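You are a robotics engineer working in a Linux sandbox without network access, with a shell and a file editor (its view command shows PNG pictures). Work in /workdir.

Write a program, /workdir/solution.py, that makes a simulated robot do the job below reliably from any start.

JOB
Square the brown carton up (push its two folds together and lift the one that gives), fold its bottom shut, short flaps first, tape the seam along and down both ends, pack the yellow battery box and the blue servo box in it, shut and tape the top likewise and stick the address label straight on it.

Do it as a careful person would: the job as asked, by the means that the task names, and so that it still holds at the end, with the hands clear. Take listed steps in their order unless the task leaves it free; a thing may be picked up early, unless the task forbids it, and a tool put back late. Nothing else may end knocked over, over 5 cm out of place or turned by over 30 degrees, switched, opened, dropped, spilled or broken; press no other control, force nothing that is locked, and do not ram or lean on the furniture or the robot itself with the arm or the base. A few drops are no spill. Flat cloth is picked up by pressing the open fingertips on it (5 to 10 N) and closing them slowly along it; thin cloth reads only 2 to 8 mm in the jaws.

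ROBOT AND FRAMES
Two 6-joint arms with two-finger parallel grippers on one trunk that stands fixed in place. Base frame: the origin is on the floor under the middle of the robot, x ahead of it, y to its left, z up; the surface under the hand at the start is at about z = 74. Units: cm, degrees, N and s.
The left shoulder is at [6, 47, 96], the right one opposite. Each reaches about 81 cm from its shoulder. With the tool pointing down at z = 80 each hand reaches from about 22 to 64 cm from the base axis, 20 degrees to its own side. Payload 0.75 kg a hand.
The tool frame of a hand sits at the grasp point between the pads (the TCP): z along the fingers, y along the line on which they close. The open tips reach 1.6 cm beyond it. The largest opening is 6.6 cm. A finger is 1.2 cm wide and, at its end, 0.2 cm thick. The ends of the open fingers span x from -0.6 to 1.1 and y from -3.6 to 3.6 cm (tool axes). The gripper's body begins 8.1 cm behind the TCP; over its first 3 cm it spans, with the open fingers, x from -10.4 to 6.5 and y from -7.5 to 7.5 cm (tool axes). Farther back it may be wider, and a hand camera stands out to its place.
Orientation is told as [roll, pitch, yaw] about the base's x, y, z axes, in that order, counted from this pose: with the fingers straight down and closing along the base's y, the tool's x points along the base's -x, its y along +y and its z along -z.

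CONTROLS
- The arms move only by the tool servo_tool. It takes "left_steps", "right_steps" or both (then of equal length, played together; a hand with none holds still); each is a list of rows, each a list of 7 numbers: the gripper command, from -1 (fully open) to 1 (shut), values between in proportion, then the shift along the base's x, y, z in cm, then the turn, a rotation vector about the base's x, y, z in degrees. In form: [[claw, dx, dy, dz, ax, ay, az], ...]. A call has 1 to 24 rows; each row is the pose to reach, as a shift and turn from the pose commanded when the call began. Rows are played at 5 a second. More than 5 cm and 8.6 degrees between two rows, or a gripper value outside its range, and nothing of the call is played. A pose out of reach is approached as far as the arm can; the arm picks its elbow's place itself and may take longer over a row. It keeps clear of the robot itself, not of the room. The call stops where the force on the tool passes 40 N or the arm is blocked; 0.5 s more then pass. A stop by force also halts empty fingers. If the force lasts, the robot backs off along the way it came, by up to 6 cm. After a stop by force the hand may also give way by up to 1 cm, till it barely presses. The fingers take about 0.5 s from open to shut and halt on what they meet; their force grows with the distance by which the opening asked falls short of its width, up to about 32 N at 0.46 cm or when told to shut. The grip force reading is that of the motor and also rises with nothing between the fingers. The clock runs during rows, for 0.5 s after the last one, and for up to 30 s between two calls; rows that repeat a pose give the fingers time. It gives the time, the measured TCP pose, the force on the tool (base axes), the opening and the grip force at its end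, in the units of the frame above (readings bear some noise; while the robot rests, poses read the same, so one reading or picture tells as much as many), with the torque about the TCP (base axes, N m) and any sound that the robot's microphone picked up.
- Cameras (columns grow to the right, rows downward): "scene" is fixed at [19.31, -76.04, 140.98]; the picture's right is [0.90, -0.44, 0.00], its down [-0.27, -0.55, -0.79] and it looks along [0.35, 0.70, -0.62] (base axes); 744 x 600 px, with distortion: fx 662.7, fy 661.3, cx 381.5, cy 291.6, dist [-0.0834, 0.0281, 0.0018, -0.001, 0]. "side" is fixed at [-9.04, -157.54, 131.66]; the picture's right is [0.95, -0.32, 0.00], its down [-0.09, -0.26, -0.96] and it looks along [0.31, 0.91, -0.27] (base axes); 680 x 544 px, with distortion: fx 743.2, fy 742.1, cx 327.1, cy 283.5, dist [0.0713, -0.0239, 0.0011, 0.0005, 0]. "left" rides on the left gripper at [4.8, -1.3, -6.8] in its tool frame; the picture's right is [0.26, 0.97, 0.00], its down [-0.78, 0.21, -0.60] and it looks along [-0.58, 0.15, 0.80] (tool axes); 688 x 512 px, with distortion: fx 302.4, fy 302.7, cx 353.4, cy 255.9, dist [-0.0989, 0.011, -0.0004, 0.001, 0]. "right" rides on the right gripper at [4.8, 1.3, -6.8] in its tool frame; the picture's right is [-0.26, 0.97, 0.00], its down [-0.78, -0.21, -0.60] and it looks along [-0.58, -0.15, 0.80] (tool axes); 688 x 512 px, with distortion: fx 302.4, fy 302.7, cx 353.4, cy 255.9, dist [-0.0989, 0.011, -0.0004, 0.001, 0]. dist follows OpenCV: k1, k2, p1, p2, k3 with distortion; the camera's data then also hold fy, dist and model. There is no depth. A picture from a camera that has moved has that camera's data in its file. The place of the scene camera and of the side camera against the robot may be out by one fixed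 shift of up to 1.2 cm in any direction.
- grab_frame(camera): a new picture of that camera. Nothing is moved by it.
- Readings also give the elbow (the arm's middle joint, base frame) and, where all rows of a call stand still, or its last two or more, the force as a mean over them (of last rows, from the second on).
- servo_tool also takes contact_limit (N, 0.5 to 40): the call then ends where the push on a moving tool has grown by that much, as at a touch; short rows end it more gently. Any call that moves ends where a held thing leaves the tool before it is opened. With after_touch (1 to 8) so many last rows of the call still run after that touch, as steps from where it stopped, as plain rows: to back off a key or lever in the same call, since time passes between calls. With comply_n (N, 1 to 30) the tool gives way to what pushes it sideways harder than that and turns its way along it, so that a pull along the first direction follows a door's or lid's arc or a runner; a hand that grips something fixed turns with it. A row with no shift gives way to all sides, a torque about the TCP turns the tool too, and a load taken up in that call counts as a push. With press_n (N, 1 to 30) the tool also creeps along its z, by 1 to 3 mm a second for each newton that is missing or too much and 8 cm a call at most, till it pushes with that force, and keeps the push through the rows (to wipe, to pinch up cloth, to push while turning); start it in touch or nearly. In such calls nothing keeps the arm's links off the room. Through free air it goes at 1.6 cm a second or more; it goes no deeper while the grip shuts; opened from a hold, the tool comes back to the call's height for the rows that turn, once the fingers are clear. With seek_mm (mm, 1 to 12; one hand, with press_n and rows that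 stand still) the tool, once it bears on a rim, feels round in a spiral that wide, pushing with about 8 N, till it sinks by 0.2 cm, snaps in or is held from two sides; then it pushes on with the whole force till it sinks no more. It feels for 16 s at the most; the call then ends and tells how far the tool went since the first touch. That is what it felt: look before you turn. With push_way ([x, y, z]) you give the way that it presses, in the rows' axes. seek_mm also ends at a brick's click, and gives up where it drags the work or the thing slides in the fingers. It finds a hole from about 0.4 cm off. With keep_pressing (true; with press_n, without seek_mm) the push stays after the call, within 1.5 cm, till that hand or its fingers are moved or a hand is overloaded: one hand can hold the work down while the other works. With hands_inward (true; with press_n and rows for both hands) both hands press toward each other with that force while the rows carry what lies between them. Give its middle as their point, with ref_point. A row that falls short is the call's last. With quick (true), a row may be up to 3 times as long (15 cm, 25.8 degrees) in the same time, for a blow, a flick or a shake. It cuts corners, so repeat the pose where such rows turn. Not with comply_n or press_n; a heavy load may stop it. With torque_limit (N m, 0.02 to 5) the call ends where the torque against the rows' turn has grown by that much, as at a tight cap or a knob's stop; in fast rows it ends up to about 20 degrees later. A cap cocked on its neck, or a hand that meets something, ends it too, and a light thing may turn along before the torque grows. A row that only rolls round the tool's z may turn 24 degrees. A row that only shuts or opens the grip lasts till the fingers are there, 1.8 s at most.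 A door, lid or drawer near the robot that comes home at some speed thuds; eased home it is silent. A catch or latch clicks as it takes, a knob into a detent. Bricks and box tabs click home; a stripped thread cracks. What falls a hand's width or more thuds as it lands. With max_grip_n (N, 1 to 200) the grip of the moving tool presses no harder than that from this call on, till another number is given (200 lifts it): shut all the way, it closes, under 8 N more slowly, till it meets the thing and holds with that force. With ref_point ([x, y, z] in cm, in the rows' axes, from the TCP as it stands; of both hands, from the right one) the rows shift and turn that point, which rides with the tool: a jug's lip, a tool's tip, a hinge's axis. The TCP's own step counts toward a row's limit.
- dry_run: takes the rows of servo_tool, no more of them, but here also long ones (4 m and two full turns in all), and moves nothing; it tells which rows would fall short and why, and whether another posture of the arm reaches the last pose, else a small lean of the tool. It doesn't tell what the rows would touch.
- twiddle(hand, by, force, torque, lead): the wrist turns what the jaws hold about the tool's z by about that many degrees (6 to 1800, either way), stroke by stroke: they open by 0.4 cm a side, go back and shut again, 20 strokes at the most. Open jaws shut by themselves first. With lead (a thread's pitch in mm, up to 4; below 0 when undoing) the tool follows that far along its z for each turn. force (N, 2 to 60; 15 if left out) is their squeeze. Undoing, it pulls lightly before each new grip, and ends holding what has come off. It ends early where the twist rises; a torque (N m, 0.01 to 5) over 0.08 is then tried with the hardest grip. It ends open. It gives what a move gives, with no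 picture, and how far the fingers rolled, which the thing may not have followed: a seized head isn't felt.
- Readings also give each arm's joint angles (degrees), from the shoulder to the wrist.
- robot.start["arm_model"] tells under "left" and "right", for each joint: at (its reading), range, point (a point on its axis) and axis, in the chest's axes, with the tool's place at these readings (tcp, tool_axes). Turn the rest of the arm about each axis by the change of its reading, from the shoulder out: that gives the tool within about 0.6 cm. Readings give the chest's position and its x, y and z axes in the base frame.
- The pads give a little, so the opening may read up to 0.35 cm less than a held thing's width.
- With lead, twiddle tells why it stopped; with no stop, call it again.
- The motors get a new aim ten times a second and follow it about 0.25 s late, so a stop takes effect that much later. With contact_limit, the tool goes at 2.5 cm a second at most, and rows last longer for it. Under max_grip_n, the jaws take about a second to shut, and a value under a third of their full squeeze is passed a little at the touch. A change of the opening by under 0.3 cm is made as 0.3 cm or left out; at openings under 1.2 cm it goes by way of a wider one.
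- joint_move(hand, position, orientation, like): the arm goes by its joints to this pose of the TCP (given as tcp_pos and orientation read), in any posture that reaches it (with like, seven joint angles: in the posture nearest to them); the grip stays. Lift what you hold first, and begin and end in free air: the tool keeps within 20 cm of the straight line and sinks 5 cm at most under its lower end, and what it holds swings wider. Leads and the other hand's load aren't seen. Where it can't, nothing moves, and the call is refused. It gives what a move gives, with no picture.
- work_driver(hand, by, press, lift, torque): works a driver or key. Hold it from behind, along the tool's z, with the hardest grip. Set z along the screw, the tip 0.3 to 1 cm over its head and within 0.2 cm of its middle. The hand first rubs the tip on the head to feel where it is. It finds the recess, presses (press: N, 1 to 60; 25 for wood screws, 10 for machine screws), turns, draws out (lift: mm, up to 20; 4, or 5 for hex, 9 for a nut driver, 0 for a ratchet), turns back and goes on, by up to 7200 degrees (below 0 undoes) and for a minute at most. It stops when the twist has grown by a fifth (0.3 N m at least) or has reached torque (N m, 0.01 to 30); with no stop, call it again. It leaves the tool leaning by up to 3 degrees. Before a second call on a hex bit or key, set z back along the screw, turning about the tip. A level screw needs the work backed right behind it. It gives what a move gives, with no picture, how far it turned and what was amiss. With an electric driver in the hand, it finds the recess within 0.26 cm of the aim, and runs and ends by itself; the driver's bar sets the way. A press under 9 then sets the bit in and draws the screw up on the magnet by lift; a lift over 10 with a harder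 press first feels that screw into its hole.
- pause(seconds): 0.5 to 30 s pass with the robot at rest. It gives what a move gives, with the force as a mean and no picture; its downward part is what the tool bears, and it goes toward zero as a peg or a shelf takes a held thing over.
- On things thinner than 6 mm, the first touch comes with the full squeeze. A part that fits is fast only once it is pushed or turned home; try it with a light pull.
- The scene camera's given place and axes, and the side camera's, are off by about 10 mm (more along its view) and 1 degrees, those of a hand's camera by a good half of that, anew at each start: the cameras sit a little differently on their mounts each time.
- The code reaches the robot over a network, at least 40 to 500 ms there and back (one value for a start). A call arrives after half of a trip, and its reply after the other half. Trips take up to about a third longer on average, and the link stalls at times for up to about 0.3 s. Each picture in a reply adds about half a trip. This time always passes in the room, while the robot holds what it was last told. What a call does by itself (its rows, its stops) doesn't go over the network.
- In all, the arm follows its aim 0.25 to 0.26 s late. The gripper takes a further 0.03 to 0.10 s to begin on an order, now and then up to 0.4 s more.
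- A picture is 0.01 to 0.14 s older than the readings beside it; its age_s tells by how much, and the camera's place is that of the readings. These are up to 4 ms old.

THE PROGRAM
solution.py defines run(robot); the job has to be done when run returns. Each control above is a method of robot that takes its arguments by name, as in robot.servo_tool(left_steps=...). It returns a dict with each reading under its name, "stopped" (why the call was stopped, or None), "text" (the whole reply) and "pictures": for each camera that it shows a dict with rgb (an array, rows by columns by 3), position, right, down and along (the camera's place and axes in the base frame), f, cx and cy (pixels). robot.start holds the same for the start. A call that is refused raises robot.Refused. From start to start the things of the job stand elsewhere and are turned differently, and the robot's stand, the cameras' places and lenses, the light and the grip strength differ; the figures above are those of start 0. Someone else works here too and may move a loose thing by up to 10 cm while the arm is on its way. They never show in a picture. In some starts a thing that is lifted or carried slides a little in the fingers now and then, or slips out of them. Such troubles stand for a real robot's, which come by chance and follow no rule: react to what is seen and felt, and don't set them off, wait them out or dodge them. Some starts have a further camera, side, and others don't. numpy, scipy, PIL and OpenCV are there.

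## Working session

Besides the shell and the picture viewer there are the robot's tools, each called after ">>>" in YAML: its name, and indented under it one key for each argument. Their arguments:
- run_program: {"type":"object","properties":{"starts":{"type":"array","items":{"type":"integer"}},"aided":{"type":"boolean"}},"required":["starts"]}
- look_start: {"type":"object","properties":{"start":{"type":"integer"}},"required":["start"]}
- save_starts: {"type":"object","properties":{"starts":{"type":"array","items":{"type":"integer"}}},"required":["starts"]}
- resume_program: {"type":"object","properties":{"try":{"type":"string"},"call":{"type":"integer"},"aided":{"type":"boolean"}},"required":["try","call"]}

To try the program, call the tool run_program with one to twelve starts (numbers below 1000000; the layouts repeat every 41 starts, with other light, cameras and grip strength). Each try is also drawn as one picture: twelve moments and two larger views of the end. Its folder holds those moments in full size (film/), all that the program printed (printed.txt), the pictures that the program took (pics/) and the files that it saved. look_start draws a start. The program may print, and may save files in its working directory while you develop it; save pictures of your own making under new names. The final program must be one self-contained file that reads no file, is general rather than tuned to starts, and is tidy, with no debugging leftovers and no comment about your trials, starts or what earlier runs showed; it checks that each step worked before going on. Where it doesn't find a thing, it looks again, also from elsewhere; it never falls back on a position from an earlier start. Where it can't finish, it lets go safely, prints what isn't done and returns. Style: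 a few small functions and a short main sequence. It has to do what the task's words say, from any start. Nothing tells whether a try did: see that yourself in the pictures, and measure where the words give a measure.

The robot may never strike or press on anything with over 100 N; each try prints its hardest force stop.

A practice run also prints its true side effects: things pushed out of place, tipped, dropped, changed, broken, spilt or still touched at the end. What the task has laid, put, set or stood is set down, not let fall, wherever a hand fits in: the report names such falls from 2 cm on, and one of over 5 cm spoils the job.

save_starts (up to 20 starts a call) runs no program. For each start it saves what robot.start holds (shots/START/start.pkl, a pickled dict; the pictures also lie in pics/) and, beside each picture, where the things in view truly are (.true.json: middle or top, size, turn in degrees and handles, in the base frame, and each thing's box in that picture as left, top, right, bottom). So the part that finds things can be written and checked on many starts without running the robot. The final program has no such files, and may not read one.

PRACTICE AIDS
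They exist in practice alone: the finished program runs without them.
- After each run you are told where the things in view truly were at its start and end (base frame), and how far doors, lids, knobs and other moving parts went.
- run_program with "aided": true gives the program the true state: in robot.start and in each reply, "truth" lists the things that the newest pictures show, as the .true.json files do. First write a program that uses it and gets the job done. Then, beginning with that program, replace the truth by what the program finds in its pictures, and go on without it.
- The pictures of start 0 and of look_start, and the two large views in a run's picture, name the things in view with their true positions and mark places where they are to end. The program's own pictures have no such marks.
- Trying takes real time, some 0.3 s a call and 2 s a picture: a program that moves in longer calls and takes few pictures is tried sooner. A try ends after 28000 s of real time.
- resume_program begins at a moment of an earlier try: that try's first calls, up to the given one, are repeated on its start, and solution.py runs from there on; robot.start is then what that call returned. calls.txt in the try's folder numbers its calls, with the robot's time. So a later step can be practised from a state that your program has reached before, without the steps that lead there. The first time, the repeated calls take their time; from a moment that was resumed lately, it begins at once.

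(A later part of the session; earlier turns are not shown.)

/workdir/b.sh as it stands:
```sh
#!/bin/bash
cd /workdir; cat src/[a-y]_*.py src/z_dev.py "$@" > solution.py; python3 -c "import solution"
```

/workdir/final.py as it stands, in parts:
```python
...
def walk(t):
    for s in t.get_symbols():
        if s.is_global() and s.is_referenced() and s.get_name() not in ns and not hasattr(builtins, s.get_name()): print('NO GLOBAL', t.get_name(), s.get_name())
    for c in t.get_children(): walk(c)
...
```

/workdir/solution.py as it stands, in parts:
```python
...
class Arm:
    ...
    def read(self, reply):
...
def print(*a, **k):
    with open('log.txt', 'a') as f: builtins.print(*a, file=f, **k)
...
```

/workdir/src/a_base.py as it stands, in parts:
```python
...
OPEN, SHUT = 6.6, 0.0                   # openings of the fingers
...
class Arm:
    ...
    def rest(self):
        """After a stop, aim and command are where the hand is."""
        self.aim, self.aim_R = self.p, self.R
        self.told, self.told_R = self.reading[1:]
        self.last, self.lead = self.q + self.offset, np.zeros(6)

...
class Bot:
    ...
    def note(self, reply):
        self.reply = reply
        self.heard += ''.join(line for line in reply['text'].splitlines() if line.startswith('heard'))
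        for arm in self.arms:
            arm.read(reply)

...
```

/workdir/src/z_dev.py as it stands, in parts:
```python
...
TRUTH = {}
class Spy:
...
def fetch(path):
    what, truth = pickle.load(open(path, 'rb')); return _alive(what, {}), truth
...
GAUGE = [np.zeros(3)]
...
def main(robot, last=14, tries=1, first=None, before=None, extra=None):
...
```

>>> run_program:
  starts: [1015,270,283,292]
  aided: true

```text
start 1015: the program ran to its end; ended at 271 s after 122 calls; force stops 0; side effects: none; picture: runs/137_start1015/film.png
truly, at the start (base frame, cm): brown carton middle [49.6, -2.7, 74.2], turned -90.0 degrees; yellow battery box middle [35.5, 8.8, 75.7], turned -176.0 degrees; brown carton inside top [45.6, -2.7, 81.3], turned -90.0 degrees; blue servo box middle [35.3, 18.0, 75.4], turned 156.0 degrees; address label middle [55.7, 16.6, 81.5], turned -77.0 degrees; label feeder middle [58.3, 17.2, 77.7], turned -77.0 degrees; brown carton back bottom flap middle [41.4, -16.6, 75.1], turned to 0.0 degrees (shut 90.0, open 0.0); brown carton front bottom flap middle [41.4, -2.6, 74.2], turned to 0.0 degrees (shut 90.0, open 0.0); brown carton left bottom flap middle [41.8, 0.4, 74.8], turned to 0.0 degrees (shut 90.0, open 0.0); brown carton left wall middle [49.6, 0.3, 74.8], turned to 2.0 degrees (shut 90.0, open 0.0); brown carton right bottom flap middle [41.7, -19.7, 74.4], turned to -0.0 degrees (shut 90.0, open 0.0); brown carton left top flap middle [57.3, 0.3, 74.8], turned to 0.0 degrees (shut 90.0, open 0.0); brown carton back wall middle [49.5, -16.7, 75.1], turned to 178.0 degrees (shut 90.0, open 0.0); brown carton right wall middle [49.5, -19.7, 74.4], turned to 2.0 degrees (shut 90.0, open 0.0); brown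 carton front top flap middle [57.7, -2.7, 74.2], turned to 0.0 degrees (shut 90.0, open 0.0); brown carton back top flap middle [57.6, -16.7, 75.1], turned to 0.0 degrees (shut 90.0, open 0.0)
truly, at the end (base frame, cm): brown carton middle [49.6, -2.7, 74.2], turned -90.0 degrees; yellow battery box middle [35.5, 8.8, 75.7], turned -176.0 degrees; brown carton inside top [45.6, -2.7, 81.3], turned -90.0 degrees; blue servo box middle [35.3, 18.0, 75.4], turned 156.0 degrees; address label middle [55.7, 16.6, 81.5], turned -77.0 degrees; red tape gun middle [47.7, -37.3, 76.9], turned -4.0 degrees; brown carton right bottom flap middle [41.7, -19.7, 74.4], turned to -0.0 degrees (shut 90.0, open 0.0); brown carton right wall middle [49.5, -19.7, 74.4], turned to 2.0 degrees (shut 90.0, open 0.0); brown carton back bottom flap middle [41.4, -16.6, 75.1], turned to 0.0 degrees (shut 90.0, open 0.0); brown carton back wall middle [49.5, -16.7, 75.1], turned to 178.0 degrees (shut 90.0, open 0.0); brown carton back top flap middle [57.6, -16.7, 75.1], turned to 0.0 degrees (shut 90.0, open 0.0); brown carton front bottom flap middle [41.4, -2.6, 74.2], turned to 0.0 degrees (shut 90.0, open 0.0)
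truly, parts that move: brown carton back bottom flap turns from 90 (shut) to 0 (open) degrees: 0 at the start, 0 to 0 on the way, 0 at the end; brown carton front bottom flap turns from 90 (shut) to 0 (open) degrees: 0 at the start, 0 to 0 on the way, 0 at the end; brown carton left bottom flap turns from 90 (shut) to 0 (open) degrees: 0 at the start, 0 to 0 on the way, 0 at the end; brown carton left wall turns from 90 (shut) to 0 (open) degrees: 2 at the start, 2 to 2 on the way, 2 at the end; brown carton right bottom flap turns from 90 (shut) to 0 (open) degrees: -0 at the start, -0 to -0 on the way, -0 at the end; brown carton left top flap turns from 90 (shut) to 0 (open) degrees: 0 at the start, 0 to 0 on the way, 0 at the end; brown carton back wall turns from 90 (shut) to 0 (open) degrees: 178 at the start, 178 to 178 on the way, 178 at the end; brown carton right wall turns from 90 (shut) to 0 (open) degrees: 2 at the start, 2 to 2 on the way, 2 at the end

start 270: the program ran to its end; ended at 275 s after 123 calls; force stops 0; side effects: none; picture: runs/137_start270/film.png
truly, at the start (base frame, cm): brown carton middle [49.4, -4.1, 74.2], turned -136.0 degrees; yellow battery box middle [41.9, 17.3, 75.7], turned 54.0 degrees; brown carton inside top [46.7, -1.2, 81.3], turned -136.0 degrees; blue servo box middle [31.3, 19.2, 75.4], turned 118.0 degrees; address label middle [57.3, 15.2, 81.5], turned -91.0 degrees; brown carton back bottom flap middle [33.7, -8.0, 75.1], turned to 0.0 degrees (shut 90.0, open 0.0); brown carton right bottom flap middle [31.9, -10.4, 74.4], turned to -0.0 degrees (shut 90.0, open 0.0); brown carton back wall middle [39.4, -13.8, 75.1], turned to 178.0 degrees (shut 90.0, open 0.0); brown carton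 right wall middle [37.3, -16.0, 74.4], turned to 2.0 degrees (shut 90.0, open 0.0); brown carton back top flap middle [45.1, -19.7, 75.1], turned to 0.0 degrees (shut 90.0, open 0.0); brown carton right top flap middle [42.7, -21.5, 74.4], turned to -0.0 degrees (shut 90.0, open 0.0); label feeder middle [59.9, 15.2, 77.7], turned -91.0 degrees; brown carton front bottom flap middle [43.8, 1.7, 74.2], turned to 0.0 degrees (shut 90.0, open 0.0); brown carton left bottom flap middle [46.2, 3.6, 74.8], turned to 0.0 degrees (shut 90.0, open 0.0); brown carton left wall middle [51.6, -2.0, 74.8], turned to 2.0 degrees (shut 90.0, open 0.0); brown carton front top flap middle [55.1, -9.9, 74.2], turned to 0.0 degrees (shut 90.0, open 0.0)
truly, at the end (base frame, cm): yellow battery box middle [41.9, 17.3, 75.7], turned 54.0 degrees; brown carton inside top [46.7, -1.2, 81.3], turned -136.0 degrees; blue servo box middle [31.3, 19.2, 75.4], turned 118.0 degrees; address label middle [57.3, 15.2, 81.5], turned -91.0 degrees; red tape gun middle [48.9, -35.3, 76.9], turned -9.0 degrees; brown carton right top flap middle [42.7, -21.5, 74.4], turned to -0.0 degrees (shut 90.0, open 0.0); brown carton back top flap middle [45.1, -19.7, 75.1], turned to 0.0 degrees (shut 90.0, open 0.0); brown carton right wall middle [37.3, -16.0, 74.4], turned to 2.0 degrees (shut 90.0, open 0.0); brown carton back wall middle [39.4, -13.8, 75.1], turned to 178.0 degrees (shut 90.0, open 0.0); brown carton right bottom flap middle [31.9, -10.4, 74.4], turned to -0.0 degrees (shut 90.0, open 0.0); brown carton front top flap middle [55.1, -9.9, 74.2], turned to 0.0 degrees (shut 90.0, open 0.0); brown carton back bottom flap middle [33.7, -8.0, 75.1], turned to 0.0 degrees (shut 90.0, open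 0.0); brown carton left top flap middle [57.0, -7.5, 74.8], turned to 0.0 degrees (shut 90.0, open 0.0); brown carton left wall middle [51.6, -2.0, 74.8], turned to 2.0 degrees (shut 90.0, open 0.0); carton leaflet middle [78.3, -13.4, 87.3], turned -89.0 degrees
truly, parts that move: brown carton back bottom flap turns from 90 (shut) to 0 (open) degrees: 0 at the start, 0 to 0 on the way, 0 at the end; brown carton right bottom flap turns from 90 (shut) to 0 (open) degrees: -0 at the start, -0 to -0 on the way, -0 at the end; brown carton back wall turns from 90 (shut) to 0 (open) degrees: 178 at the start, 178 to 178 on the way, 178 at the end; brown carton right wall turns from 90 (shut) to 0 (open) degrees: 2 at the start, 2 to 2 on the way, 2 at the end; brown carton back top flap turns from 90 (shut) to 0 (open) degrees: 0 at the start, 0 to 0 on the way, 0 at the end; brown carton right top flap turns from 90 (shut) to 0 (open) degrees: -0 at the start, -0 to -0 on the way, -0 at the end; brown carton front bottom flap turns from 90 (shut) to 0 (open) degrees: 0 at the start, 0 to 0 on the way, 0 at the end; brown carton left bottom flap turns from 90 (shut) to 0 (open) degrees: 0 at the start, 0 to 0 on the way, 0 at the end

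start 283: the program ran to its end; ended at 300 s after 122 calls; force stops 0; side effects: none; picture: runs/137_start283/film.png
truly, at the start (base frame, cm): brown carton middle [40.9, -14.6, 74.2], turned -89.0 degrees; yellow battery box middle [43.5, 4.6, 75.7], turned 155.0 degrees; brown carton inside top [37.0, -14.7, 81.3], turned -89.0 degrees; blue servo box middle [31.7, 1.2, 75.4], turned -12.0 degrees; address label middle [59.0, 8.8, 81.5], turned -97.0 degrees; brown carton back bottom flap middle [33.1, -28.8, 75.1], turned to 0.0 degrees (shut 90.0, open 0.0); brown carton back wall middle [41.3, -28.6, 75.1], turned to 178.0 degrees (shut 90.0, open 0.0); brown carton right bottom flap middle [33.6, -31.8, 74.4], turned to -0.0 degrees (shut 90.0, open 0.0); brown carton back top flap middle [49.4, -28.4, 75.1], turned to 0.0 degrees (shut 90.0, open 0.0); brown carton front bottom flap middle [32.8, -14.8, 74.2], turned to 0.0 degrees (shut 90.0, open 0.0); brown carton left bottom flap middle [33.1, -11.8, 74.8], turned to 0.0 degrees (shut 90.0, open 0.0); brown carton left wall middle [40.8, -11.6, 74.8], turned to 2.0 degrees (shut 90.0, open 0.0); red tape gun middle [44.9, -44.7, 76.9], turned -1.0 degrees; brown carton front top flap middle [49.0, -14.4, 74.2], turned to 0.0 degrees (shut 90.0, open 0.0); brown carton left top flap middle [48.6, -11.4, 74.8], turned to 0.0 degrees (shut 90.0, open 0.0); carton leaflet middle [73.5, -30.6, 87.3], turned -90.0 degrees
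truly, at the end (base frame, cm): brown carton middle [40.9, -14.6, 74.2], turned -89.0 degrees; yellow battery box middle [43.5, 4.6, 75.7], turned 155.0 degrees; brown carton inside top [37.0, -14.7, 81.3], turned -89.0 degrees; blue servo box middle [31.7, 1.2, 75.4], turned -12.0 degrees; address label middle [59.0, 8.8, 81.5], turned -97.0 degrees; red tape gun middle [44.9, -44.7, 76.9], turned -1.0 degrees; brown carton right wall middle [41.3, -31.6, 74.4], turned to 2.0 degrees (shut 90.0, open 0.0); brown carton right bottom flap middle [33.6, -31.8, 74.4], turned to -0.0 degrees (shut 90.0, open 0.0); brown carton back wall middle [41.3, -28.6, 75.1], turned to 178.0 degrees (shut 90.0, open 0.0); brown carton back bottom flap middle [33.1, -28.8, 75.1], turned to 0.0 degrees (shut 90.0, open 0.0); brown carton back top flap middle [49.4, -28.4, 75.1], turned to 0.0 degrees (shut 90.0, open 0.0); carton leaflet middle [73.5, -30.6, 87.3], turned -90.0 degrees; brown carton front bottom flap middle [32.8, -14.8, 74.2], turned to 0.0 degrees (shut 90.0, open 0.0); brown carton front top flap middle [49.0, -14.4, 74.2], turned to 0.0 degrees (shut 90.0, open 0.0); brown carton left wall middle [40.8, -11.6, 74.8], turned to 2.0 degrees (shut 90.0, open 0.0); brown carton left bottom flap middle [33.1, -11.8, 74.8], turned to 0.0 degrees (shut 90.0, open 0.0)
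truly, parts that move: brown carton back bottom flap turns from 90 (shut) to 0 (open) degrees: 0 at the start, 0 to 0 on the way, 0 at the end; brown carton back wall turns from 90 (shut) to 0 (open) degrees: 178 at the start, 178 to 178 on the way, 178 at the end; brown carton right bottom flap turns from 90 (shut) to 0 (open) degrees: -0 at the start, -0 to -0 on the way, -0 at the end; brown carton back top flap turns from 90 (shut) to 0 (open) degrees: 0 at the start, 0 to 0 on the way, 0 at the end; brown carton front bottom flap turns from 90 (shut) to 0 (open) degrees: 0 at the start, 0 to 0 on the way, 0 at the end; brown carton left bottom flap turns from 90 (shut) to 0 (open) degrees: 0 at the start, 0 to 0 on the way, 0 at the end; brown carton left wall turns from 90 (shut) to 0 (open) degrees: 2 at the start, 2 to 2 on the way, 2 at the end; brown carton front top flap turns from 90 (shut) to 0 (open) degrees: 0 at the start, 0 to 0 on the way, 0 at the end

start 292: the program ran to its end; ended at 288 s after 122 calls; force stops 0; side effects: none; picture: runs/137_start292/film.png
truly, at the start (base frame, cm): brown carton middle [43.1, -21.9, 74.2], turned -83.0 degrees; yellow battery box middle [45.2, 4.0, 75.7], turned -53.0 degrees; brown carton inside top [39.1, -22.4, 81.3], turned -83.0 degrees; blue servo box middle [34.4, -5.9, 75.4], turned 165.0 degrees; address label middle [54.9, -0.8, 81.5], turned -88.0 degrees; brown carton back wall middle [44.8, -35.8, 75.1], turned to 178.0 degrees (shut 90.0, open 0.0); brown carton right wall middle [45.1, -38.8, 74.4], turned to 2.0 degrees (shut 90.0, open 0.0); brown carton back top flap middle [52.8, -34.8, 75.1], turned to 0.0 degrees (shut 90.0, open 0.0); brown carton back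 bottom flap middle [36.7, -36.8, 75.1], turned to 0.0 degrees (shut 90.0, open 0.0); brown carton right bottom flap middle [37.5, -39.8, 74.4], turned to -0.0 degrees (shut 90.0, open 0.0); brown carton left wall middle [42.7, -19.0, 74.8], turned to 2.0 degrees (shut 90.0, open 0.0); brown carton front top flap middle [51.1, -21.0, 74.2], turned to 0.0 degrees (shut 90.0, open 0.0); brown carton front bottom flap middle [35.0, -22.9, 74.2], turned to 0.0 degrees (shut 90.0, open 0.0); brown carton left top flap middle [50.4, -18.0, 74.8], turned to 0.0 degrees (shut 90.0, open 0.0); brown carton left bottom flap middle [35.0, -19.9, 74.8], turned to 0.0 degrees (shut 90.0, open 0.0); red tape gun middle [48.1, -51.9, 76.9], turned -3.0 degrees
truly, at the end (base frame, cm): brown carton middle [43.1, -21.9, 74.2], turned -83.0 degrees; yellow battery box middle [45.2, 4.0, 75.7], turned -53.0 degrees; brown carton inside top [39.1, -22.4, 81.3], turned -83.0 degrees; blue servo box middle [34.4, -5.9, 75.4], turned 165.0 degrees; address label middle [54.9, -0.8, 81.5], turned -88.0 degrees; red tape gun middle [48.1, -51.9, 76.9], turned -3.0 degrees; brown carton right bottom flap middle [37.5, -39.8, 74.4], turned to -0.0 degrees (shut 90.0, open 0.0); brown carton right wall middle [45.1, -38.8, 74.4], turned to 2.0 degrees (shut 90.0, open 0.0); brown carton back bottom flap middle [36.7, -36.8, 75.1], turned to 0.0 degrees (shut 90.0, open 0.0); brown carton back wall middle [44.8, -35.8, 75.1], turned to 178.0 degrees (shut 90.0, open 0.0); brown carton back top flap middle [52.8, -34.8, 75.1], turned to 0.0 degrees (shut 90.0, open 0.0); brown carton front bottom flap middle [35.0, -22.9, 74.2], turned to 0.0 degrees (shut 90.0, open 0.0); brown carton front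 top flap middle [51.1, -21.0, 74.2], turned to 0.0 degrees (shut 90.0, open 0.0); brown carton left bottom flap middle [35.0, -19.9, 74.8], turned to 0.0 degrees (shut 90.0, open 0.0); brown carton left wall middle [42.7, -19.0, 74.8], turned to 2.0 degrees (shut 90.0, open 0.0); brown carton left top flap middle [50.4, -18.0, 74.8], turned to 0.0 degrees (shut 90.0, open 0.0)
truly, parts that move: brown carton back wall turns from 90 (shut) to 0 (open) degrees: 178 at the start, 178 to 178 on the way, 178 at the end; brown carton right wall turns from 90 (shut) to 0 (open) degrees: 2 at the start, 2 to 2 on the way, 2 at the end; brown carton back top flap turns from 90 (shut) to 0 (open) degrees: 0 at the start, 0 to 0 on the way, 0 at the end; brown carton back bottom flap turns from 90 (shut) to 0 (open) degrees: 0 at the start, 0 to 0 on the way, 0 at the end; brown carton right bottom flap turns from 90 (shut) to 0 (open) degrees: -0 at the start, -0 to -0 on the way, -0 at the end; brown carton left wall turns from 90 (shut) to 0 (open) degrees: 2 at the start, 2 to 2 on the way, 2 at the end; brown carton front top flap turns from 90 (shut) to 0 (open) degrees: 0 at the start, 0 to 0 on the way, 0 at the end; brown carton front bottom flap turns from 90 (shut) to 0 (open) degrees: 0 at the start, 0 to 0 on the way, 0 at the end
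```

```bash
cd /workdir && grep -A3 "came down" runs/137_start1015/log.txt | head -12 | cut -c1-200; grep -h "came down" runs/137_*/log.txt | cut -c1-60 | awk 'NR%4==1'; grep -n "GUN_GRIP *=" src/*.py; grep -n "HANDLE *=" src/*.py
```

```text
src/e_clear.py:8:GUN_GRIP = (-5.2, -1.7, 0.8)        # on the gun's handle, next to the roll
```

```bash
cd /workdir && sed -n '/== 1/,$p' runs/137_start1015/log.txt | head -14 | cut -c1-200; grep -n "come_down" solution.py src/*.py | cut -c1-120
```

```text
== 1 moving the tape gun aside (t=167)
   fits [ 47.64 -37.43  -4.86] 1.04 [1.03 1.04]
   seen gun [ 47.64 -37.43  -4.86] err [ 0.14 -0.07] -0.5 z 76.9
   fits [ 47.68 -37.5   -4.73] 0.95 [0.95 0.94]
come_down() takes from 2 to 3 positional arguments but 4 were given
FAILED at ['972 park_gun', '961 slide_gun', '935 grip_gun']
[74]  R(36.1 -6.5 5.3) lag(-0.1 -0.1 0.0) F(-1 -1 -5) lw=2 C(49.6 -2.8 74.2) -90 t0
   fits [ 47.68 -37.52  -5.06] 1.05 [1.05 1.05]
   seen gun [ 47.68 -37.52  -5.06] err [ 0.18 -0.15] -0.7 z 76.9
   fits [ 47.62 -37.4   -5.16] 0.97 [0.96 0.97]
come_down() takes from 2 to 3 positional arguments but 4 were given
FAILED at ['972 park_gun', '961 slide_gun', '935 grip_gun']
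[88]  R(36.0 -6.6 5.2) lag(-0.0 0.1 0.1) F(-1 4 1) lw=2 C(49.6 -2.8 74.2) -90 t0
   fits [ 47.71 -37.51  -5.12] 1.08 [1.08 1.08]
solution.py:917:def come_down(bot, arm, p, step):
solution.py:935:            come_down(bot, arm, p, 1)
solution.py:1067:            come_down(bot, arm, p, 0.8)
solution.py:1456:def come_down(bot, goals, height=5):
solution.py:1505:    come_down(bot, {L: pushing(carton, NEAR, min(carton.flaps[NEAR], 0), 1.5), R: holding(0, OPEN)}, 6)
solution.py:1521:    come_down(bot, {arm: pushing(carton, flap, start, 1.5)}, 6)
solution.py:1548:    come_down(bot, {bot.R: on_long_flap(carton, carton.flaps[RIGHT], OPEN)}, 6)
solution.py:1587:    come_down(bot, {bot.L: path[0]}, 3)
solution.py:1601:    come_down(bot, {L: left[0]}, 3)
solution.py:1607:    come_down(bot, {R: right[0]}, 3)
src/e_clear.py:63:def come_down(bot, arm, p, step):
src/e_clear.py:81:            come_down(bot, arm, p, 1)
src/e_clear.py:213:            come_down(bot, arm, p, 0.8)
src/g_flaps.py:128:def come_down(bot, goals, height=5):
src/g_flaps.py:177:    come_down(bot, {L: pushing(carton, NEAR, min(carton.flaps[NEAR], 0), 1.5), R: holding(0, OPEN)}, 
src/g_flaps.py:193:    come_down(bot, {arm: pushing(carton, flap, start, 1.5)}, 6)
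src/g_flaps.py:220:    come_down(bot, {bot.R: on_long_flap(carton, carton.flaps[RIGHT], OPEN)}, 6)
src/g_flaps.py:259:    come_down(bot, {bot.L: path[0]}, 3)
src/g_flaps.py:273:    come_down(bot, {L: left[0]}, 3)
src/g_flaps.py:279:    come_down(bot, {R: right[0]}, 3)
```

```bash
cd /workdir && grep -c "straddle" src/*.py | grep -v ":0"; sed -i 's/come_down(/straddle(/' src/e_clear.py && cat >> final.py <<'E'
import collections as _c, ast as _a
_t = _a.parse(open('/workdir/final/solution.py').read())
_n = [n.name for n in _t.body if isinstance(n, (_a.FunctionDef, _a.ClassDef))] + [x.id for n in _t.body if isinstance(n, _a.Assign) for t in n.targets for x in _a.walk(t) if isinstance(x, _a.Name)]
print('duplicates', [k for k, v in _c.Counter(_n).items() if v > 1])
E
python3 final.py | tail -3; ./b.sh e_tip.py
```

```text
NO GLOBAL top y
2040 lines
duplicates []
```

>>> run_program:
  starts: [1015,283,292]
  aided: true

```text
start 1015: the program ran to its end; ended at 394 s after 163 calls; force stops 0; side effects: none; picture: runs/138_start1015/film.png
truly, at the start (base frame, cm): brown carton middle [49.6, -2.7, 74.2], turned -90.0 degrees; yellow battery box middle [35.5, 8.8, 75.7], turned -176.0 degrees; brown carton inside top [45.6, -2.7, 81.3], turned -90.0 degrees; blue servo box middle [35.3, 18.0, 75.4], turned 156.0 degrees; address label middle [55.7, 16.6, 81.5], turned -77.0 degrees; label feeder middle [58.3, 17.2, 77.7], turned -77.0 degrees; brown carton back bottom flap middle [41.4, -16.6, 75.1], turned to 0.0 degrees (shut 90.0, open 0.0); brown carton front bottom flap middle [41.4, -2.6, 74.2], turned to 0.0 degrees (shut 90.0, open 0.0); brown carton left bottom flap middle [41.8, 0.4, 74.8], turned to 0.0 degrees (shut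 90.0, open 0.0); brown carton left wall middle [49.6, 0.3, 74.8], turned to 2.0 degrees (shut 90.0, open 0.0); brown carton right bottom flap middle [41.7, -19.7, 74.4], turned to -0.0 degrees (shut 90.0, open 0.0); brown carton left top flap middle [57.3, 0.3, 74.8], turned to 0.0 degrees (shut 90.0, open 0.0); brown carton back wall middle [49.5, -16.7, 75.1], turned to 178.0 degrees (shut 90.0, open 0.0); brown carton right wall middle [49.5, -19.7, 74.4], turned to 2.0 degrees (shut 90.0, open 0.0); brown carton front top flap middle [57.7, -2.7, 74.2], turned to 0.0 degrees (shut 90.0, open 0.0); brown carton back top flap middle [57.6, -16.7, 75.1], turned to 0.0 degrees (shut 90.0, open 0.0)
truly, at the end (base frame, cm): brown carton middle [49.6, -2.7, 74.2], turned -90.0 degrees; yellow battery box middle [48.4, -42.9, 75.7], turned 20.0 degrees; brown carton inside top [45.6, -2.7, 81.3], turned -90.0 degrees; blue servo box middle [35.6, -42.8, 75.4], turned 86.0 degrees; address label middle [55.7, 16.6, 81.5], turned -77.0 degrees; red tape gun middle [45.1, -57.8, 76.9], turned 1.0 degrees; brown carton right bottom flap middle [41.7, -19.7, 74.4], turned to -0.0 degrees (shut 90.0, open 0.0); brown carton back bottom flap middle [41.4, -16.6, 75.1], turned to 0.0 degrees (shut 90.0, open 0.0); brown carton right wall middle [49.5, -19.7, 74.4], turned to 2.0 degrees (shut 90.0, open 0.0); brown carton back wall middle [49.5, -16.7, 75.1], turned to 178.0 degrees (shut 90.0, open 0.0); brown carton right top flap middle [57.2, -19.7, 74.4], turned to -0.0 degrees (shut 90.0, open 0.0); brown carton back top flap middle [57.6, -16.7, 75.1], turned to 0.0 degrees (shut 90.0, open 0.0); brown carton front bottom flap middle [41.4, -2.6, 74.2], turned to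 0.0 degrees (shut 90.0, open 0.0)
truly, parts that move: brown carton back bottom flap turns from 90 (shut) to 0 (open) degrees: 0 at the start, 0 to 0 on the way, 0 at the end; brown carton front bottom flap turns from 90 (shut) to 0 (open) degrees: 0 at the start, 0 to 0 on the way, 0 at the end; brown carton left bottom flap turns from 90 (shut) to 0 (open) degrees: 0 at the start, 0 to 0 on the way, 0 at the end; brown carton left wall turns from 90 (shut) to 0 (open) degrees: 2 at the start, 2 to 2 on the way, 2 at the end; brown carton right bottom flap turns from 90 (shut) to 0 (open) degrees: -0 at the start, -0 to -0 on the way, -0 at the end; brown carton left top flap turns from 90 (shut) to 0 (open) degrees: 0 at the start, 0 to 0 on the way, 0 at the end; brown carton back wall turns from 90 (shut) to 0 (open) degrees: 178 at the start, 178 to 178 on the way, 178 at the end; brown carton right wall turns from 90 (shut) to 0 (open) degrees: 2 at the start, 2 to 2 on the way, 2 at the end

start 283: the program ran to its end; ended at 340 s after 148 calls; force stops 0; side effects: none; picture: runs/138_start283/film.png
truly, at the start (base frame, cm): brown carton middle [40.9, -14.6, 74.2], turned -89.0 degrees; yellow battery box middle [43.5, 4.6, 75.7], turned 155.0 degrees; brown carton inside top [37.0, -14.7, 81.3], turned -89.0 degrees; blue servo box middle [31.7, 1.2, 75.4], turned -12.0 degrees; address label middle [59.0, 8.8, 81.5], turned -97.0 degrees; brown carton back bottom flap middle [33.1, -28.8, 75.1], turned to 0.0 degrees (shut 90.0, open 0.0); brown carton back wall middle [41.3, -28.6, 75.1], turned to 178.0 degrees (shut 90.0, open 0.0); brown carton right bottom flap middle [33.6, -31.8, 74.4], turned to -0.0 degrees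 (shut 90.0, open 0.0); brown carton back top flap middle [49.4, -28.4, 75.1], turned to 0.0 degrees (shut 90.0, open 0.0); brown carton front bottom flap middle [32.8, -14.8, 74.2], turned to 0.0 degrees (shut 90.0, open 0.0); brown carton left bottom flap middle [33.1, -11.8, 74.8], turned to 0.0 degrees (shut 90.0, open 0.0); brown carton left wall middle [40.8, -11.6, 74.8], turned to 2.0 degrees (shut 90.0, open 0.0); red tape gun middle [44.9, -44.7, 76.9], turned -1.0 degrees; brown carton front top flap middle [49.0, -14.4, 74.2], turned to 0.0 degrees (shut 90.0, open 0.0); brown carton left top flap middle [48.6, -11.4, 74.8], turned to 0.0 degrees (shut 90.0, open 0.0); carton leaflet middle [73.5, -30.6, 87.3], turned -90.0 degrees
truly, at the end (base frame, cm): brown carton middle [40.9, -14.6, 74.2], turned -89.0 degrees; yellow battery box middle [43.5, 4.6, 75.7], turned 155.0 degrees; brown carton inside top [37.0, -14.7, 81.3], turned -89.0 degrees; blue servo box middle [32.2, 2.1, 75.4], turned -9.0 degrees; address label middle [59.0, 8.8, 81.5], turned -97.0 degrees; brown carton left bottom flap middle [33.1, -11.8, 74.8], turned to 0.0 degrees (shut 90.0, open 0.0); brown carton left wall middle [40.8, -11.6, 74.8], turned to 2.0 degrees (shut 90.0, open 0.0); brown carton front bottom flap middle [32.8, -14.8, 74.2], turned to 0.0 degrees (shut 90.0, open 0.0); brown carton left top flap middle [48.6, -11.4, 74.8], turned to 0.0 degrees (shut 90.0, open 0.0); brown carton front top flap middle [49.0, -14.4, 74.2], turned to 0.0 degrees (shut 90.0, open 0.0); label feeder middle [61.6, 8.5, 77.7], turned -97.0 degrees; brown carton back bottom flap middle [33.1, -28.8, 75.1], turned to 0.0 degrees (shut 90.0, open 0.0); brown carton back wall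 middle [41.3, -28.6, 75.1], turned to 178.0 degrees (shut 90.0, open 0.0); brown carton back top flap middle [49.4, -28.4, 75.1], turned to 0.0 degrees (shut 90.0, open 0.0); brown carton right bottom flap middle [33.6, -31.8, 74.4], turned to -0.0 degrees (shut 90.0, open 0.0)
truly, parts that move: brown carton back bottom flap turns from 90 (shut) to 0 (open) degrees: 0 at the start, 0 to 0 on the way, 0 at the end; brown carton back wall turns from 90 (shut) to 0 (open) degrees: 178 at the start, 178 to 178 on the way, 178 at the end; brown carton right bottom flap turns from 90 (shut) to 0 (open) degrees: -0 at the start, -0 to -0 on the way, -0 at the end; brown carton back top flap turns from 90 (shut) to 0 (open) degrees: 0 at the start, 0 to 0 on the way, 0 at the end; brown carton front bottom flap turns from 90 (shut) to 0 (open) degrees: 0 at the start, 0 to 0 on the way, 0 at the end; brown carton left bottom flap turns from 90 (shut) to 0 (open) degrees: 0 at the start, 0 to 0 on the way, 0 at the end; brown carton left wall turns from 90 (shut) to 0 (open) degrees: 2 at the start, 2 to 2 on the way, 2 at the end; brown carton front top flap turns from 90 (shut) to 0 (open) degrees: 0 at the start, 0 to 0 on the way, 0 at the end

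start 292: the program ran to its end; ended at 516 s after 222 calls; force stops 1, the hardest at 40 N; side effects: none; picture: runs/138_start292/film.png
truly, at the start (base frame, cm): brown carton middle [43.1, -21.9, 74.2], turned -83.0 degrees; yellow battery box middle [45.2, 4.0, 75.7], turned -53.0 degrees; brown carton inside top [39.1, -22.4, 81.3], turned -83.0 degrees; blue servo box middle [34.4, -5.9, 75.4], turned 165.0 degrees; address label middle [54.9, -0.8, 81.5], turned -88.0 degrees; brown carton back wall middle [44.8, -35.8, 75.1], turned to 178.0 degrees (shut 90.0, open 0.0); brown carton right wall middle [45.1, -38.8, 74.4], turned to 2.0 degrees (shut 90.0, open 0.0); brown carton back top flap middle [52.8, -34.8, 75.1], turned to 0.0 degrees (shut 90.0, open 0.0); brown carton back bottom flap middle [36.7, -36.8, 75.1], turned to 0.0 degrees (shut 90.0, open 0.0); brown carton right bottom flap middle [37.5, -39.8, 74.4], turned to -0.0 degrees (shut 90.0, open 0.0); brown carton left wall middle [42.7, -19.0, 74.8], turned to 2.0 degrees (shut 90.0, open 0.0); brown carton front top flap middle [51.1, -21.0, 74.2], turned to 0.0 degrees (shut 90.0, open 0.0); brown carton front bottom flap middle [35.0, -22.9, 74.2], turned to 0.0 degrees (shut 90.0, open 0.0); brown carton left top flap middle [50.4, -18.0, 74.8], turned to 0.0 degrees (shut 90.0, open 0.0); brown carton left bottom flap middle [35.0, -19.9, 74.8], turned to 0.0 degrees (shut 90.0, open 0.0); red tape gun middle [48.1, -51.9, 76.9], turned -3.0 degrees
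truly, at the end (base frame, cm): brown carton middle [43.1, -21.9, 74.2], turned -83.0 degrees; yellow battery box middle [47.9, -51.8, 75.7], turned -160.0 degrees; brown carton inside top [39.1, -22.4, 81.3], turned -83.0 degrees; blue servo box middle [34.8, -52.0, 75.4], turned -95.0 degrees; address label middle [54.9, -0.8, 81.5], turned -88.0 degrees; red tape gun middle [44.6, -66.9, 76.9], turned 1.0 degrees; brown carton right wall middle [45.1, -38.8, 74.4], turned to 2.0 degrees (shut 90.0, open 0.0); brown carton right top flap middle [52.8, -37.9, 74.4], turned to -0.0 degrees (shut 90.0, open 0.0); brown carton back wall middle [44.8, -35.8, 75.1], turned to 178.0 degrees (shut 90.0, open 0.0); brown carton right bottom flap middle [37.5, -39.8, 74.4], turned to -0.0 degrees (shut 90.0, open 0.0); brown carton back top flap middle [52.8, -34.8, 75.1], turned to 0.0 degrees (shut 90.0, open 0.0); brown carton back bottom flap middle [36.7, -36.8, 75.1], turned to 0.0 degrees (shut 90.0, open 0.0); brown carton front top flap middle [51.1, -21.0, 74.2], turned to 0.0 degrees (shut 90.0, open 0.0); brown carton front bottom flap middle [35.0, -22.9, 74.2], turned to 0.0 degrees (shut 90.0, open 0.0); brown carton left wall middle [42.7, -19.0, 74.8], turned to 2.0 degrees (shut 90.0, open 0.0); brown carton left top flap middle [50.4, -18.0, 74.8], turned to 0.0 degrees (shut 90.0, open 0.0)
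truly, parts that move: brown carton back wall turns from 90 (shut) to 0 (open) degrees: 178 at the start, 178 to 178 on the way, 178 at the end; brown carton right wall turns from 90 (shut) to 0 (open) degrees: 2 at the start, 2 to 2 on the way, 2 at the end; brown carton back top flap turns from 90 (shut) to 0 (open) degrees: 0 at the start, 0 to 0 on the way, 0 at the end; brown carton back bottom flap turns from 90 (shut) to 0 (open) degrees: 0 at the start, 0 to 0 on the way, 0 at the end; brown carton right bottom flap turns from 90 (shut) to 0 (open) degrees: -0 at the start, -0 to -0 on the way, -0 at the end; brown carton left wall turns from 90 (shut) to 0 (open) degrees: 2 at the start, 2 to 2 on the way, 2 at the end; brown carton front top flap turns from 90 (shut) to 0 (open) degrees: 0 at the start, 0 to 0 on the way, 0 at the end; brown carton front bottom flap turns from 90 (shut) to 0 (open) degrees: 0 at the start, 0 to 0 on the way, 0 at the end
```

```bash
cd /workdir && for s in 1015 283 292; do echo "# $s"; grep -h "came down\|BLUE\|on top\|astride\|FAILED\|GAVE\|^END\|^==\|^[a-z].* .*\|!\[" runs/138_start$s/log.txt | grep -v "^edge\|^gauge\|^cal" | cut -c1-150 | head -30; done
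```

```text
# 1015
== 0 finding the things (t=0)
== 1 moving the tape gun aside (t=166)
   came down [-0.03 -0.11  0.13] [ 1.3 -0.1  2.2]
== 2 moving the boxes aside (t=229)
   came down [-0.16  0.04 -0.22] [ -5.4 -14.1   2.8]
   came down [0.05 0.18 0.02] [ 1.4 -1.8  2.5]
   came down [-0.09 -0.05 -0.07] [1.4 2.2 2.2]
BLUE end [35.6, -42.8, 75.4] 86.0 0
END
# 283
== 0 finding the things (t=0)
== 1 moving the tape gun aside (t=176)
   came down [-0.12  0.02  0.11] [ 0.9 -0.8  3.1]
== 2 tip (t=241)
on top [0.13 0.26 1.75] [ 1.7  3.8 21.9]
BLUE tipped? [32.5, 3.9, 75.4] -11.0 0
on top [0.39 0.4  1.64] [-1.9 -2.2 16.9]
BLUE tipped? [32.2, 2.1, 75.4] -9.0 0
a pose is out of reach
FAILED at ['2287 tip_blue', '321 travel']
a pose is out of reach
FAILED at ['2287 tip_blue', '321 travel']
a pose is out of reach
FAILED at ['2287 tip_blue', '321 travel']
a pose is out of reach
FAILED at ['2287 tip_blue', '321 travel']
GAVE UP
# 292
== 0 finding the things (t=0)
== 1 moving the tape gun aside (t=172)
   came down [-0.01 -0.15  0.02] [0.8 1.  3.3]
== 2 tip (t=240)
on top [0.14 0.04 1.62] [ -7.4 -11.1  18.9]
BLUE tipped? [35.2, -3.1, 75.4] 166.0 0
on top [0.17 0.5  1.45] [-1.8 -3.6 22. ]
    ![108] stopped in row 1 (right hand): the force on the tool passed its limit at 40 N (the reading
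BLUE tipped? [35.1, -4.1, 75.4] 166.0 0
on top [0.16 0.32 1.61] [-3.4 -7.6 23. ]
BLUE tipped? [35.8, -1.4, 75.4] 166.0 0
on top [0.23 0.24 1.47] [-1.3 -3.9 18.7]
BLUE tipped? [36.3, -0.1, 75.4] 166.0 0
== 3 moving the boxes aside (t=347)
   came down [ 0.03 -0.06 -0.26] [-1.1 -0.6  2.4]
   came down [-0.02  0.09 -0.04] [ 1.5 -1.1  1.9]
   came down [-0.02 -0.09  0.06] [1.  1.1 2. ]
BLUE end [34.8, -52.0, 75.4] -95.0 0
END
```

```bash
cd /workdir && ls runs/138_start1015/*ck_s1* && cat > e_tip2.py <<'E'
def blue_now(bot, tag):
    bot.robot.grab_frame(camera='right'); bot.robot.grab_frame(camera='left'); bot.robot.grab_frame(camera='scene')
    t = TRUTH['blue servo box']; print('BLUE', tag, t['centre'], t['yaw'], t.get('tilt'))
_lay = lay_flat
def lay_flat(bot, colour):
    _lay(bot, colour); blue_now(bot, 'laid')
def restore(robot):
    import glob
    bot, T = fetch(glob.glob('/workdir/runs/138_start1015/*_ck_s1_*.pk')[0]); TRUTH.update(T); bot.robot = Spy(robot, 148)
    GAUGE[0] = getattr(bot, 'gauge', np.zeros(3)); bot.reply = robot.start; bot.note(robot.start)
    for a in bot.arms: a.rest(); a.busy = False; a.grip = OPEN
    bot.places['yellow'] = np.array([48., -43, 20]); bot.places['blue'] = np.array([32., 0, 30])
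    return bot, 2
def run(robot):
    main(robot, last=2, tries=4, extra=lambda bot: blue_now(bot, 'end'))
E
./b.sh e_tip2.py
```

```text
runs/138_start1015/04_ck_s1_T228.9.pk
```

>>> resume_program:
  try: "132_start1015"
  call: 148
  aided: true

```text
start 1015: the program ran to its end; ended at 567 s after 82 calls; force stops 0; side effects: none; picture: runs/139_start1015/film.png
truly, at the start (base frame, cm): brown carton middle [49.6, -2.7, 74.2], turned -90.0 degrees; yellow battery box middle [35.5, 8.8, 75.7], turned -176.0 degrees; brown carton inside top [45.6, -2.7, 81.3], turned -90.0 degrees; blue servo box middle [35.3, 18.0, 75.4], turned 156.0 degrees; address label middle [55.7, 16.6, 81.5], turned -77.0 degrees; label feeder middle [58.3, 17.2, 77.7], turned -77.0 degrees; brown carton back bottom flap middle [41.4, -16.6, 75.1], turned to 0.0 degrees (shut 90.0, open 0.0); brown carton front bottom flap middle [41.4, -2.6, 74.2], turned to 0.0 degrees (shut 90.0, open 0.0); brown carton left bottom flap middle [41.8, 0.4, 74.8], turned to 0.0 degrees (shut 90.0, open 0.0); brown carton left wall middle [49.6, 0.3, 74.8], turned to 2.0 degrees (shut 90.0, open 0.0); brown carton right bottom flap middle [41.7, -19.7, 74.4], turned to -0.0 degrees (shut 90.0, open 0.0); brown carton left top flap middle [57.3, 0.3, 74.8], turned to 0.0 degrees (shut 90.0, open 0.0); brown carton back wall middle [49.5, -16.7, 75.1], turned to 178.0 degrees (shut 90.0, open 0.0); brown carton right wall middle [49.5, -19.7, 74.4], turned to 2.0 degrees (shut 90.0, open 0.0); brown carton front top flap middle [57.7, -2.7, 74.2], turned to 0.0 degrees (shut 90.0, open 0.0); brown carton back top flap middle [57.6, -16.7, 75.1], turned to 0.0 degrees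 (shut 90.0, open 0.0)
truly, at the end (base frame, cm): 
truly, parts that move: brown carton back bottom flap turns from 90 (shut) to 0 (open) degrees: 0 at the start, 0 to 0 on the way, 0 at the end; brown carton front bottom flap turns from 90 (shut) to 0 (open) degrees: 0 at the start, 0 to 0 on the way, 0 at the end; brown carton left bottom flap turns from 90 (shut) to 0 (open) degrees: 0 at the start, 0 to 0 on the way, 0 at the end; brown carton left wall turns from 90 (shut) to 0 (open) degrees: 2 at the start, 2 to 2 on the way, 2 at the end; brown carton right bottom flap turns from 90 (shut) to 0 (open) degrees: -0 at the start, -0 to -0 on the way, -0 at the end; brown carton left top flap turns from 90 (shut) to 0 (open) degrees: 0 at the start, 0 to 0 on the way, 0 at the end; brown carton back wall turns from 90 (shut) to 0 (open) degrees: 178 at the start, 178 to 178 on the way, 178 at the end; brown carton right wall turns from 90 (shut) to 0 (open) degrees: 2 at the start, 2 to 2 on the way, 2 at the end
```

```bash
cd /workdir && grep -h "came down\|BLUE\|on top\|astride\|FAILED\|GAVE\|^END\|^==\|^[a-z].* .*\|!\[\|seen\|fits\|grasp" runs/139_start1015/log.txt | cut -c1-170 | head -40
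```

```text
== 2 moving the boxes aside (t=0)
   fits [31.55  4.02 20.21] 0.78 [0.78 0.78]
   fits [31.25  3.83 19.05] 0.61 [0.61 0.61]
   fits []
   fits [ 33.46   3.76 149.88] 0.25 [0.25 0.25]
   fits []
   fits [32.17  2.24 31.47] 0.77 [0.77 0.77]
   fits [32.01  1.58 16.34] 0.84 [0.84 0.78]
   fits []
   fits []
   fits [31.55  2.92 19.42] 1.39 [1.39 1.38]
   seen blue [31.55  2.92 19.42] err [-0.08  0.  ] -0.3 z 76.4
   grasp [(np.float64(0.2), 'right', (0, 0.0), 0), (np.float64(0.7), 'right', (0, 0.0), 0)]
[203] astride [ 0.33 -0.94 -0.  ] R(-5.5 -17.9 3.6) lag(-0.1 0.1 0.1) F(13 -7 1) lw=2 C(49.6 -2.8 74.2) -90 t0
BLUE laid [33.4, -1.8, 75.4] 20.0 180
   fits [33.4  -1.83 19.46] 1.45 [1.45 1.45]
   seen blue [33.4  -1.83 19.46] err [-0.   -0.05] -0.2 z 75.4
   grasp [(np.float64(0.2), 'right', (0, 0.0), 0), (np.float64(0.7), 'right', (0, 0.0), 0)]
   fits [33.38 -1.78 19.72] 1.35 [1.35 1.35]
   came down [-0.02 -0.12 -0.13] [ 0.5 -0.6  3.3]
BLUE end [35.3, -43.1, 75.4] 86.0 180
END
```

```bash
cd /workdir; ls v | grep -i "leaf" | head
```

```text
(no output)
```

```bash
cd /workdir && cat t11.py | head -30 | cut -c1-220; grep -n "^SEAT\|^ROLLER\|^GUN\b\|^GUN =\|^HANDLE\|^ROLL" -A1 src/*.py | cut -c1-190; sed -n '/== 6/,/== 7/p' runs/130_start263/log.txt | grep "aim\|rip\|seat" | head -16 | cut -c1-150; echo; sed -n '/== 6/,/== 7/p' runs/130_start264/log.txt | grep "aim\|rip\|seat" | head -12 | cut -c1-150
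```

```text
import glob, re, numpy as np
for d in sorted(glob.glob('runs/12[4589]_*')):
    t = open(d + '/log.txt').read(); out = []
    for seg in re.findall(r'seat \[.*?tape \[.*?\] \[.*?\]', t, re.S):
        rip = set(re.findall(r'!\[(\d+)\]\s+heard: .*rip', seg)); rows = re.findall(r'\[(\d+)\]\s+aim\((.*?)\) hand\((.*?)\)', seg)
        legs = re.findall(r'float64\((.*?)\)', seg)[-2:]
        i = next((k for k, r in enumerate(rows) if r[1].startswith('-11.5')), None)
        if i is None: continue
        j = next(k for k, r in enumerate(rows) if k > i and r[1].startswith('-14'))
        far = ''.join('R' if r[0] in rip else '.' for r in rows[:4]); near = ''.join('R' if r[0] in rip else '.' for r in rows[i - 1:j])
        seat = seg[6:seg.index(']')].split()[0]
        out.append(f"{seat[:4]} {far} h{rows[0][2].split()[0]},{rows[0][2].split()[2]} {near:8} {'/'.join(legs)}")
    c = re.search(r'== 3.*?confirm \[.*?\] ([\d.]+)', t, re.S)
    print(d[5:].replace('_start', '/'), c and c.group(1), ' | '.join(out))
src/d_things.py:50:HANDLE, HUB = block((12.4, 2.2, 3.2), (-9.0, -1.7), 1.3), ring((3.3, 0.9), 3.75, 5.5)
src/d_things.py:51:GUN = np.concatenate([HANDLE, HUB, ring((3.3, 0.9), 5.3, 5.4)])
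src/d_things.py-52-OVERTURNED_GUN = np.concatenate([block((10.8, 2.2, 3.2), (-9.6, 1.8), 0.4), ring((3.5, -0.9), 5.3, 5.4)[8:14],
--
src/h_tape.py:5:ROLLER = np.array([14.15, -5.05, 2.9])      # on the gun
src/h_tape.py:6:ROLL = np.concatenate([ring((3.3, 0.9), 3.8, 5.4), ring((3.3, 0.9), 5.4, 5.3), ring((3.3, 0.9), 5.4, 0.5)[[6, 9, 10]]])
src/h_tape.py:7:SEAT = np.array([45, -5, 0, 0, 0.0])        # the lifted gun swings in the fingers till it rests on the hand
src/h_tape.py-8-
   seat [44.85 -8.75  0.02  0.35  0.37] 0.95
[414]  aim(8.4 -0.0 -4.5) hand(10.4 -0.7 -4.3) F(11 8 -4) w 2.22 q(8 29 -36)
[415]  aim(8.1 -0.0 -3.5) hand(10.1 -0.7 -3.4) F(8 0 -9) w 2.22 q(8 31 -35)
    ![416]  heard: rip
[416]  aim(8.1 -0.0 -1.5) hand(10.0 -0.6 -1.4) F(7 -0 -10) w 2.22 q(6 34 -34)
[417]  aim(8.4 -0.0 0.3) hand(9.4 -0.4 0.6) F(1 -1 -7) w 2.22 q(6 38 -31)
[418]  aim(9.4 -0.0 1.6) hand(9.5 0.0 1.7) F(-4 -7 -8) w 2.18 q(8 41 -32)
[419]  aim(8.4 -0.0 1.2) hand(8.6 0.0 1.3) F(4 8 1) w 2.18 q(5 40 -29)
    ![420]  heard: rip
[420]  aim(8.4 -0.0 -1.0) hand(9.1 1.2 1.2) F(2 6 17) w 2.18 q(7 34 -32)
    ![421]  heard: rip, rip
[421]  aim(0.5 0.0 -1.0) hand(1.6 0.6 1.1) F(3 7 6) w 2.18 q(-16 32 -6)
[423] L aside aim(0.5 0.0 -1.0) hand(1.5 0.5 1.1) F(2 5 5) w 2.18 q(-16 32 -6)
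    ![424]  heard: rip, rip
[424]  aim(-5.0 0.0 -0.8) hand(-3.8 0.4 1.1) F(2 4 4) w 2.18 q(-35 36 15)
    ![425]  heard: rip

   seat [47.09 -2.72  0.23  0.21  0.09] 1.0
    ![462]  heard: rip
[462]  aim(8.4 0.0 -4.5) hand(10.8 -0.7 -4.5) F(14 8 -4) w 2.21 q(20 37 -51)
    ![463]  heard: rip
[463]  aim(8.1 -0.0 -3.5) hand(10.3 -0.9 -3.6) F(8 3 -10) w 2.24 q(19 39 -50)
    ![464]  heard: rip
[464]  aim(8.1 -0.0 -1.5) hand(10.2 -0.8 -1.5) F(7 2 -9) w 2.24 q(17 42 -48)
    ![465]  heard: rip
[465]  aim(8.4 0.0 0.3) hand(9.6 -0.4 0.4) F(0 -3 -7) w 2.24 q(17 46 -46)
[466]  aim(9.4 0.0 1.6) hand(9.4 -0.2 1.7) F(-6 -6 -9) w 2.17 q(18 49 -45)
[467]  aim(8.4 0.0 1.2) hand(8.6 -0.1 1.2) F(6 9 -0) w 2.17 q(18 48 -44)
[468]  aim(8.4 0.0 -1.0) hand(8.9 1.0 1.0) F(2 2 10) w 2.17 q(19 42 -46)
```

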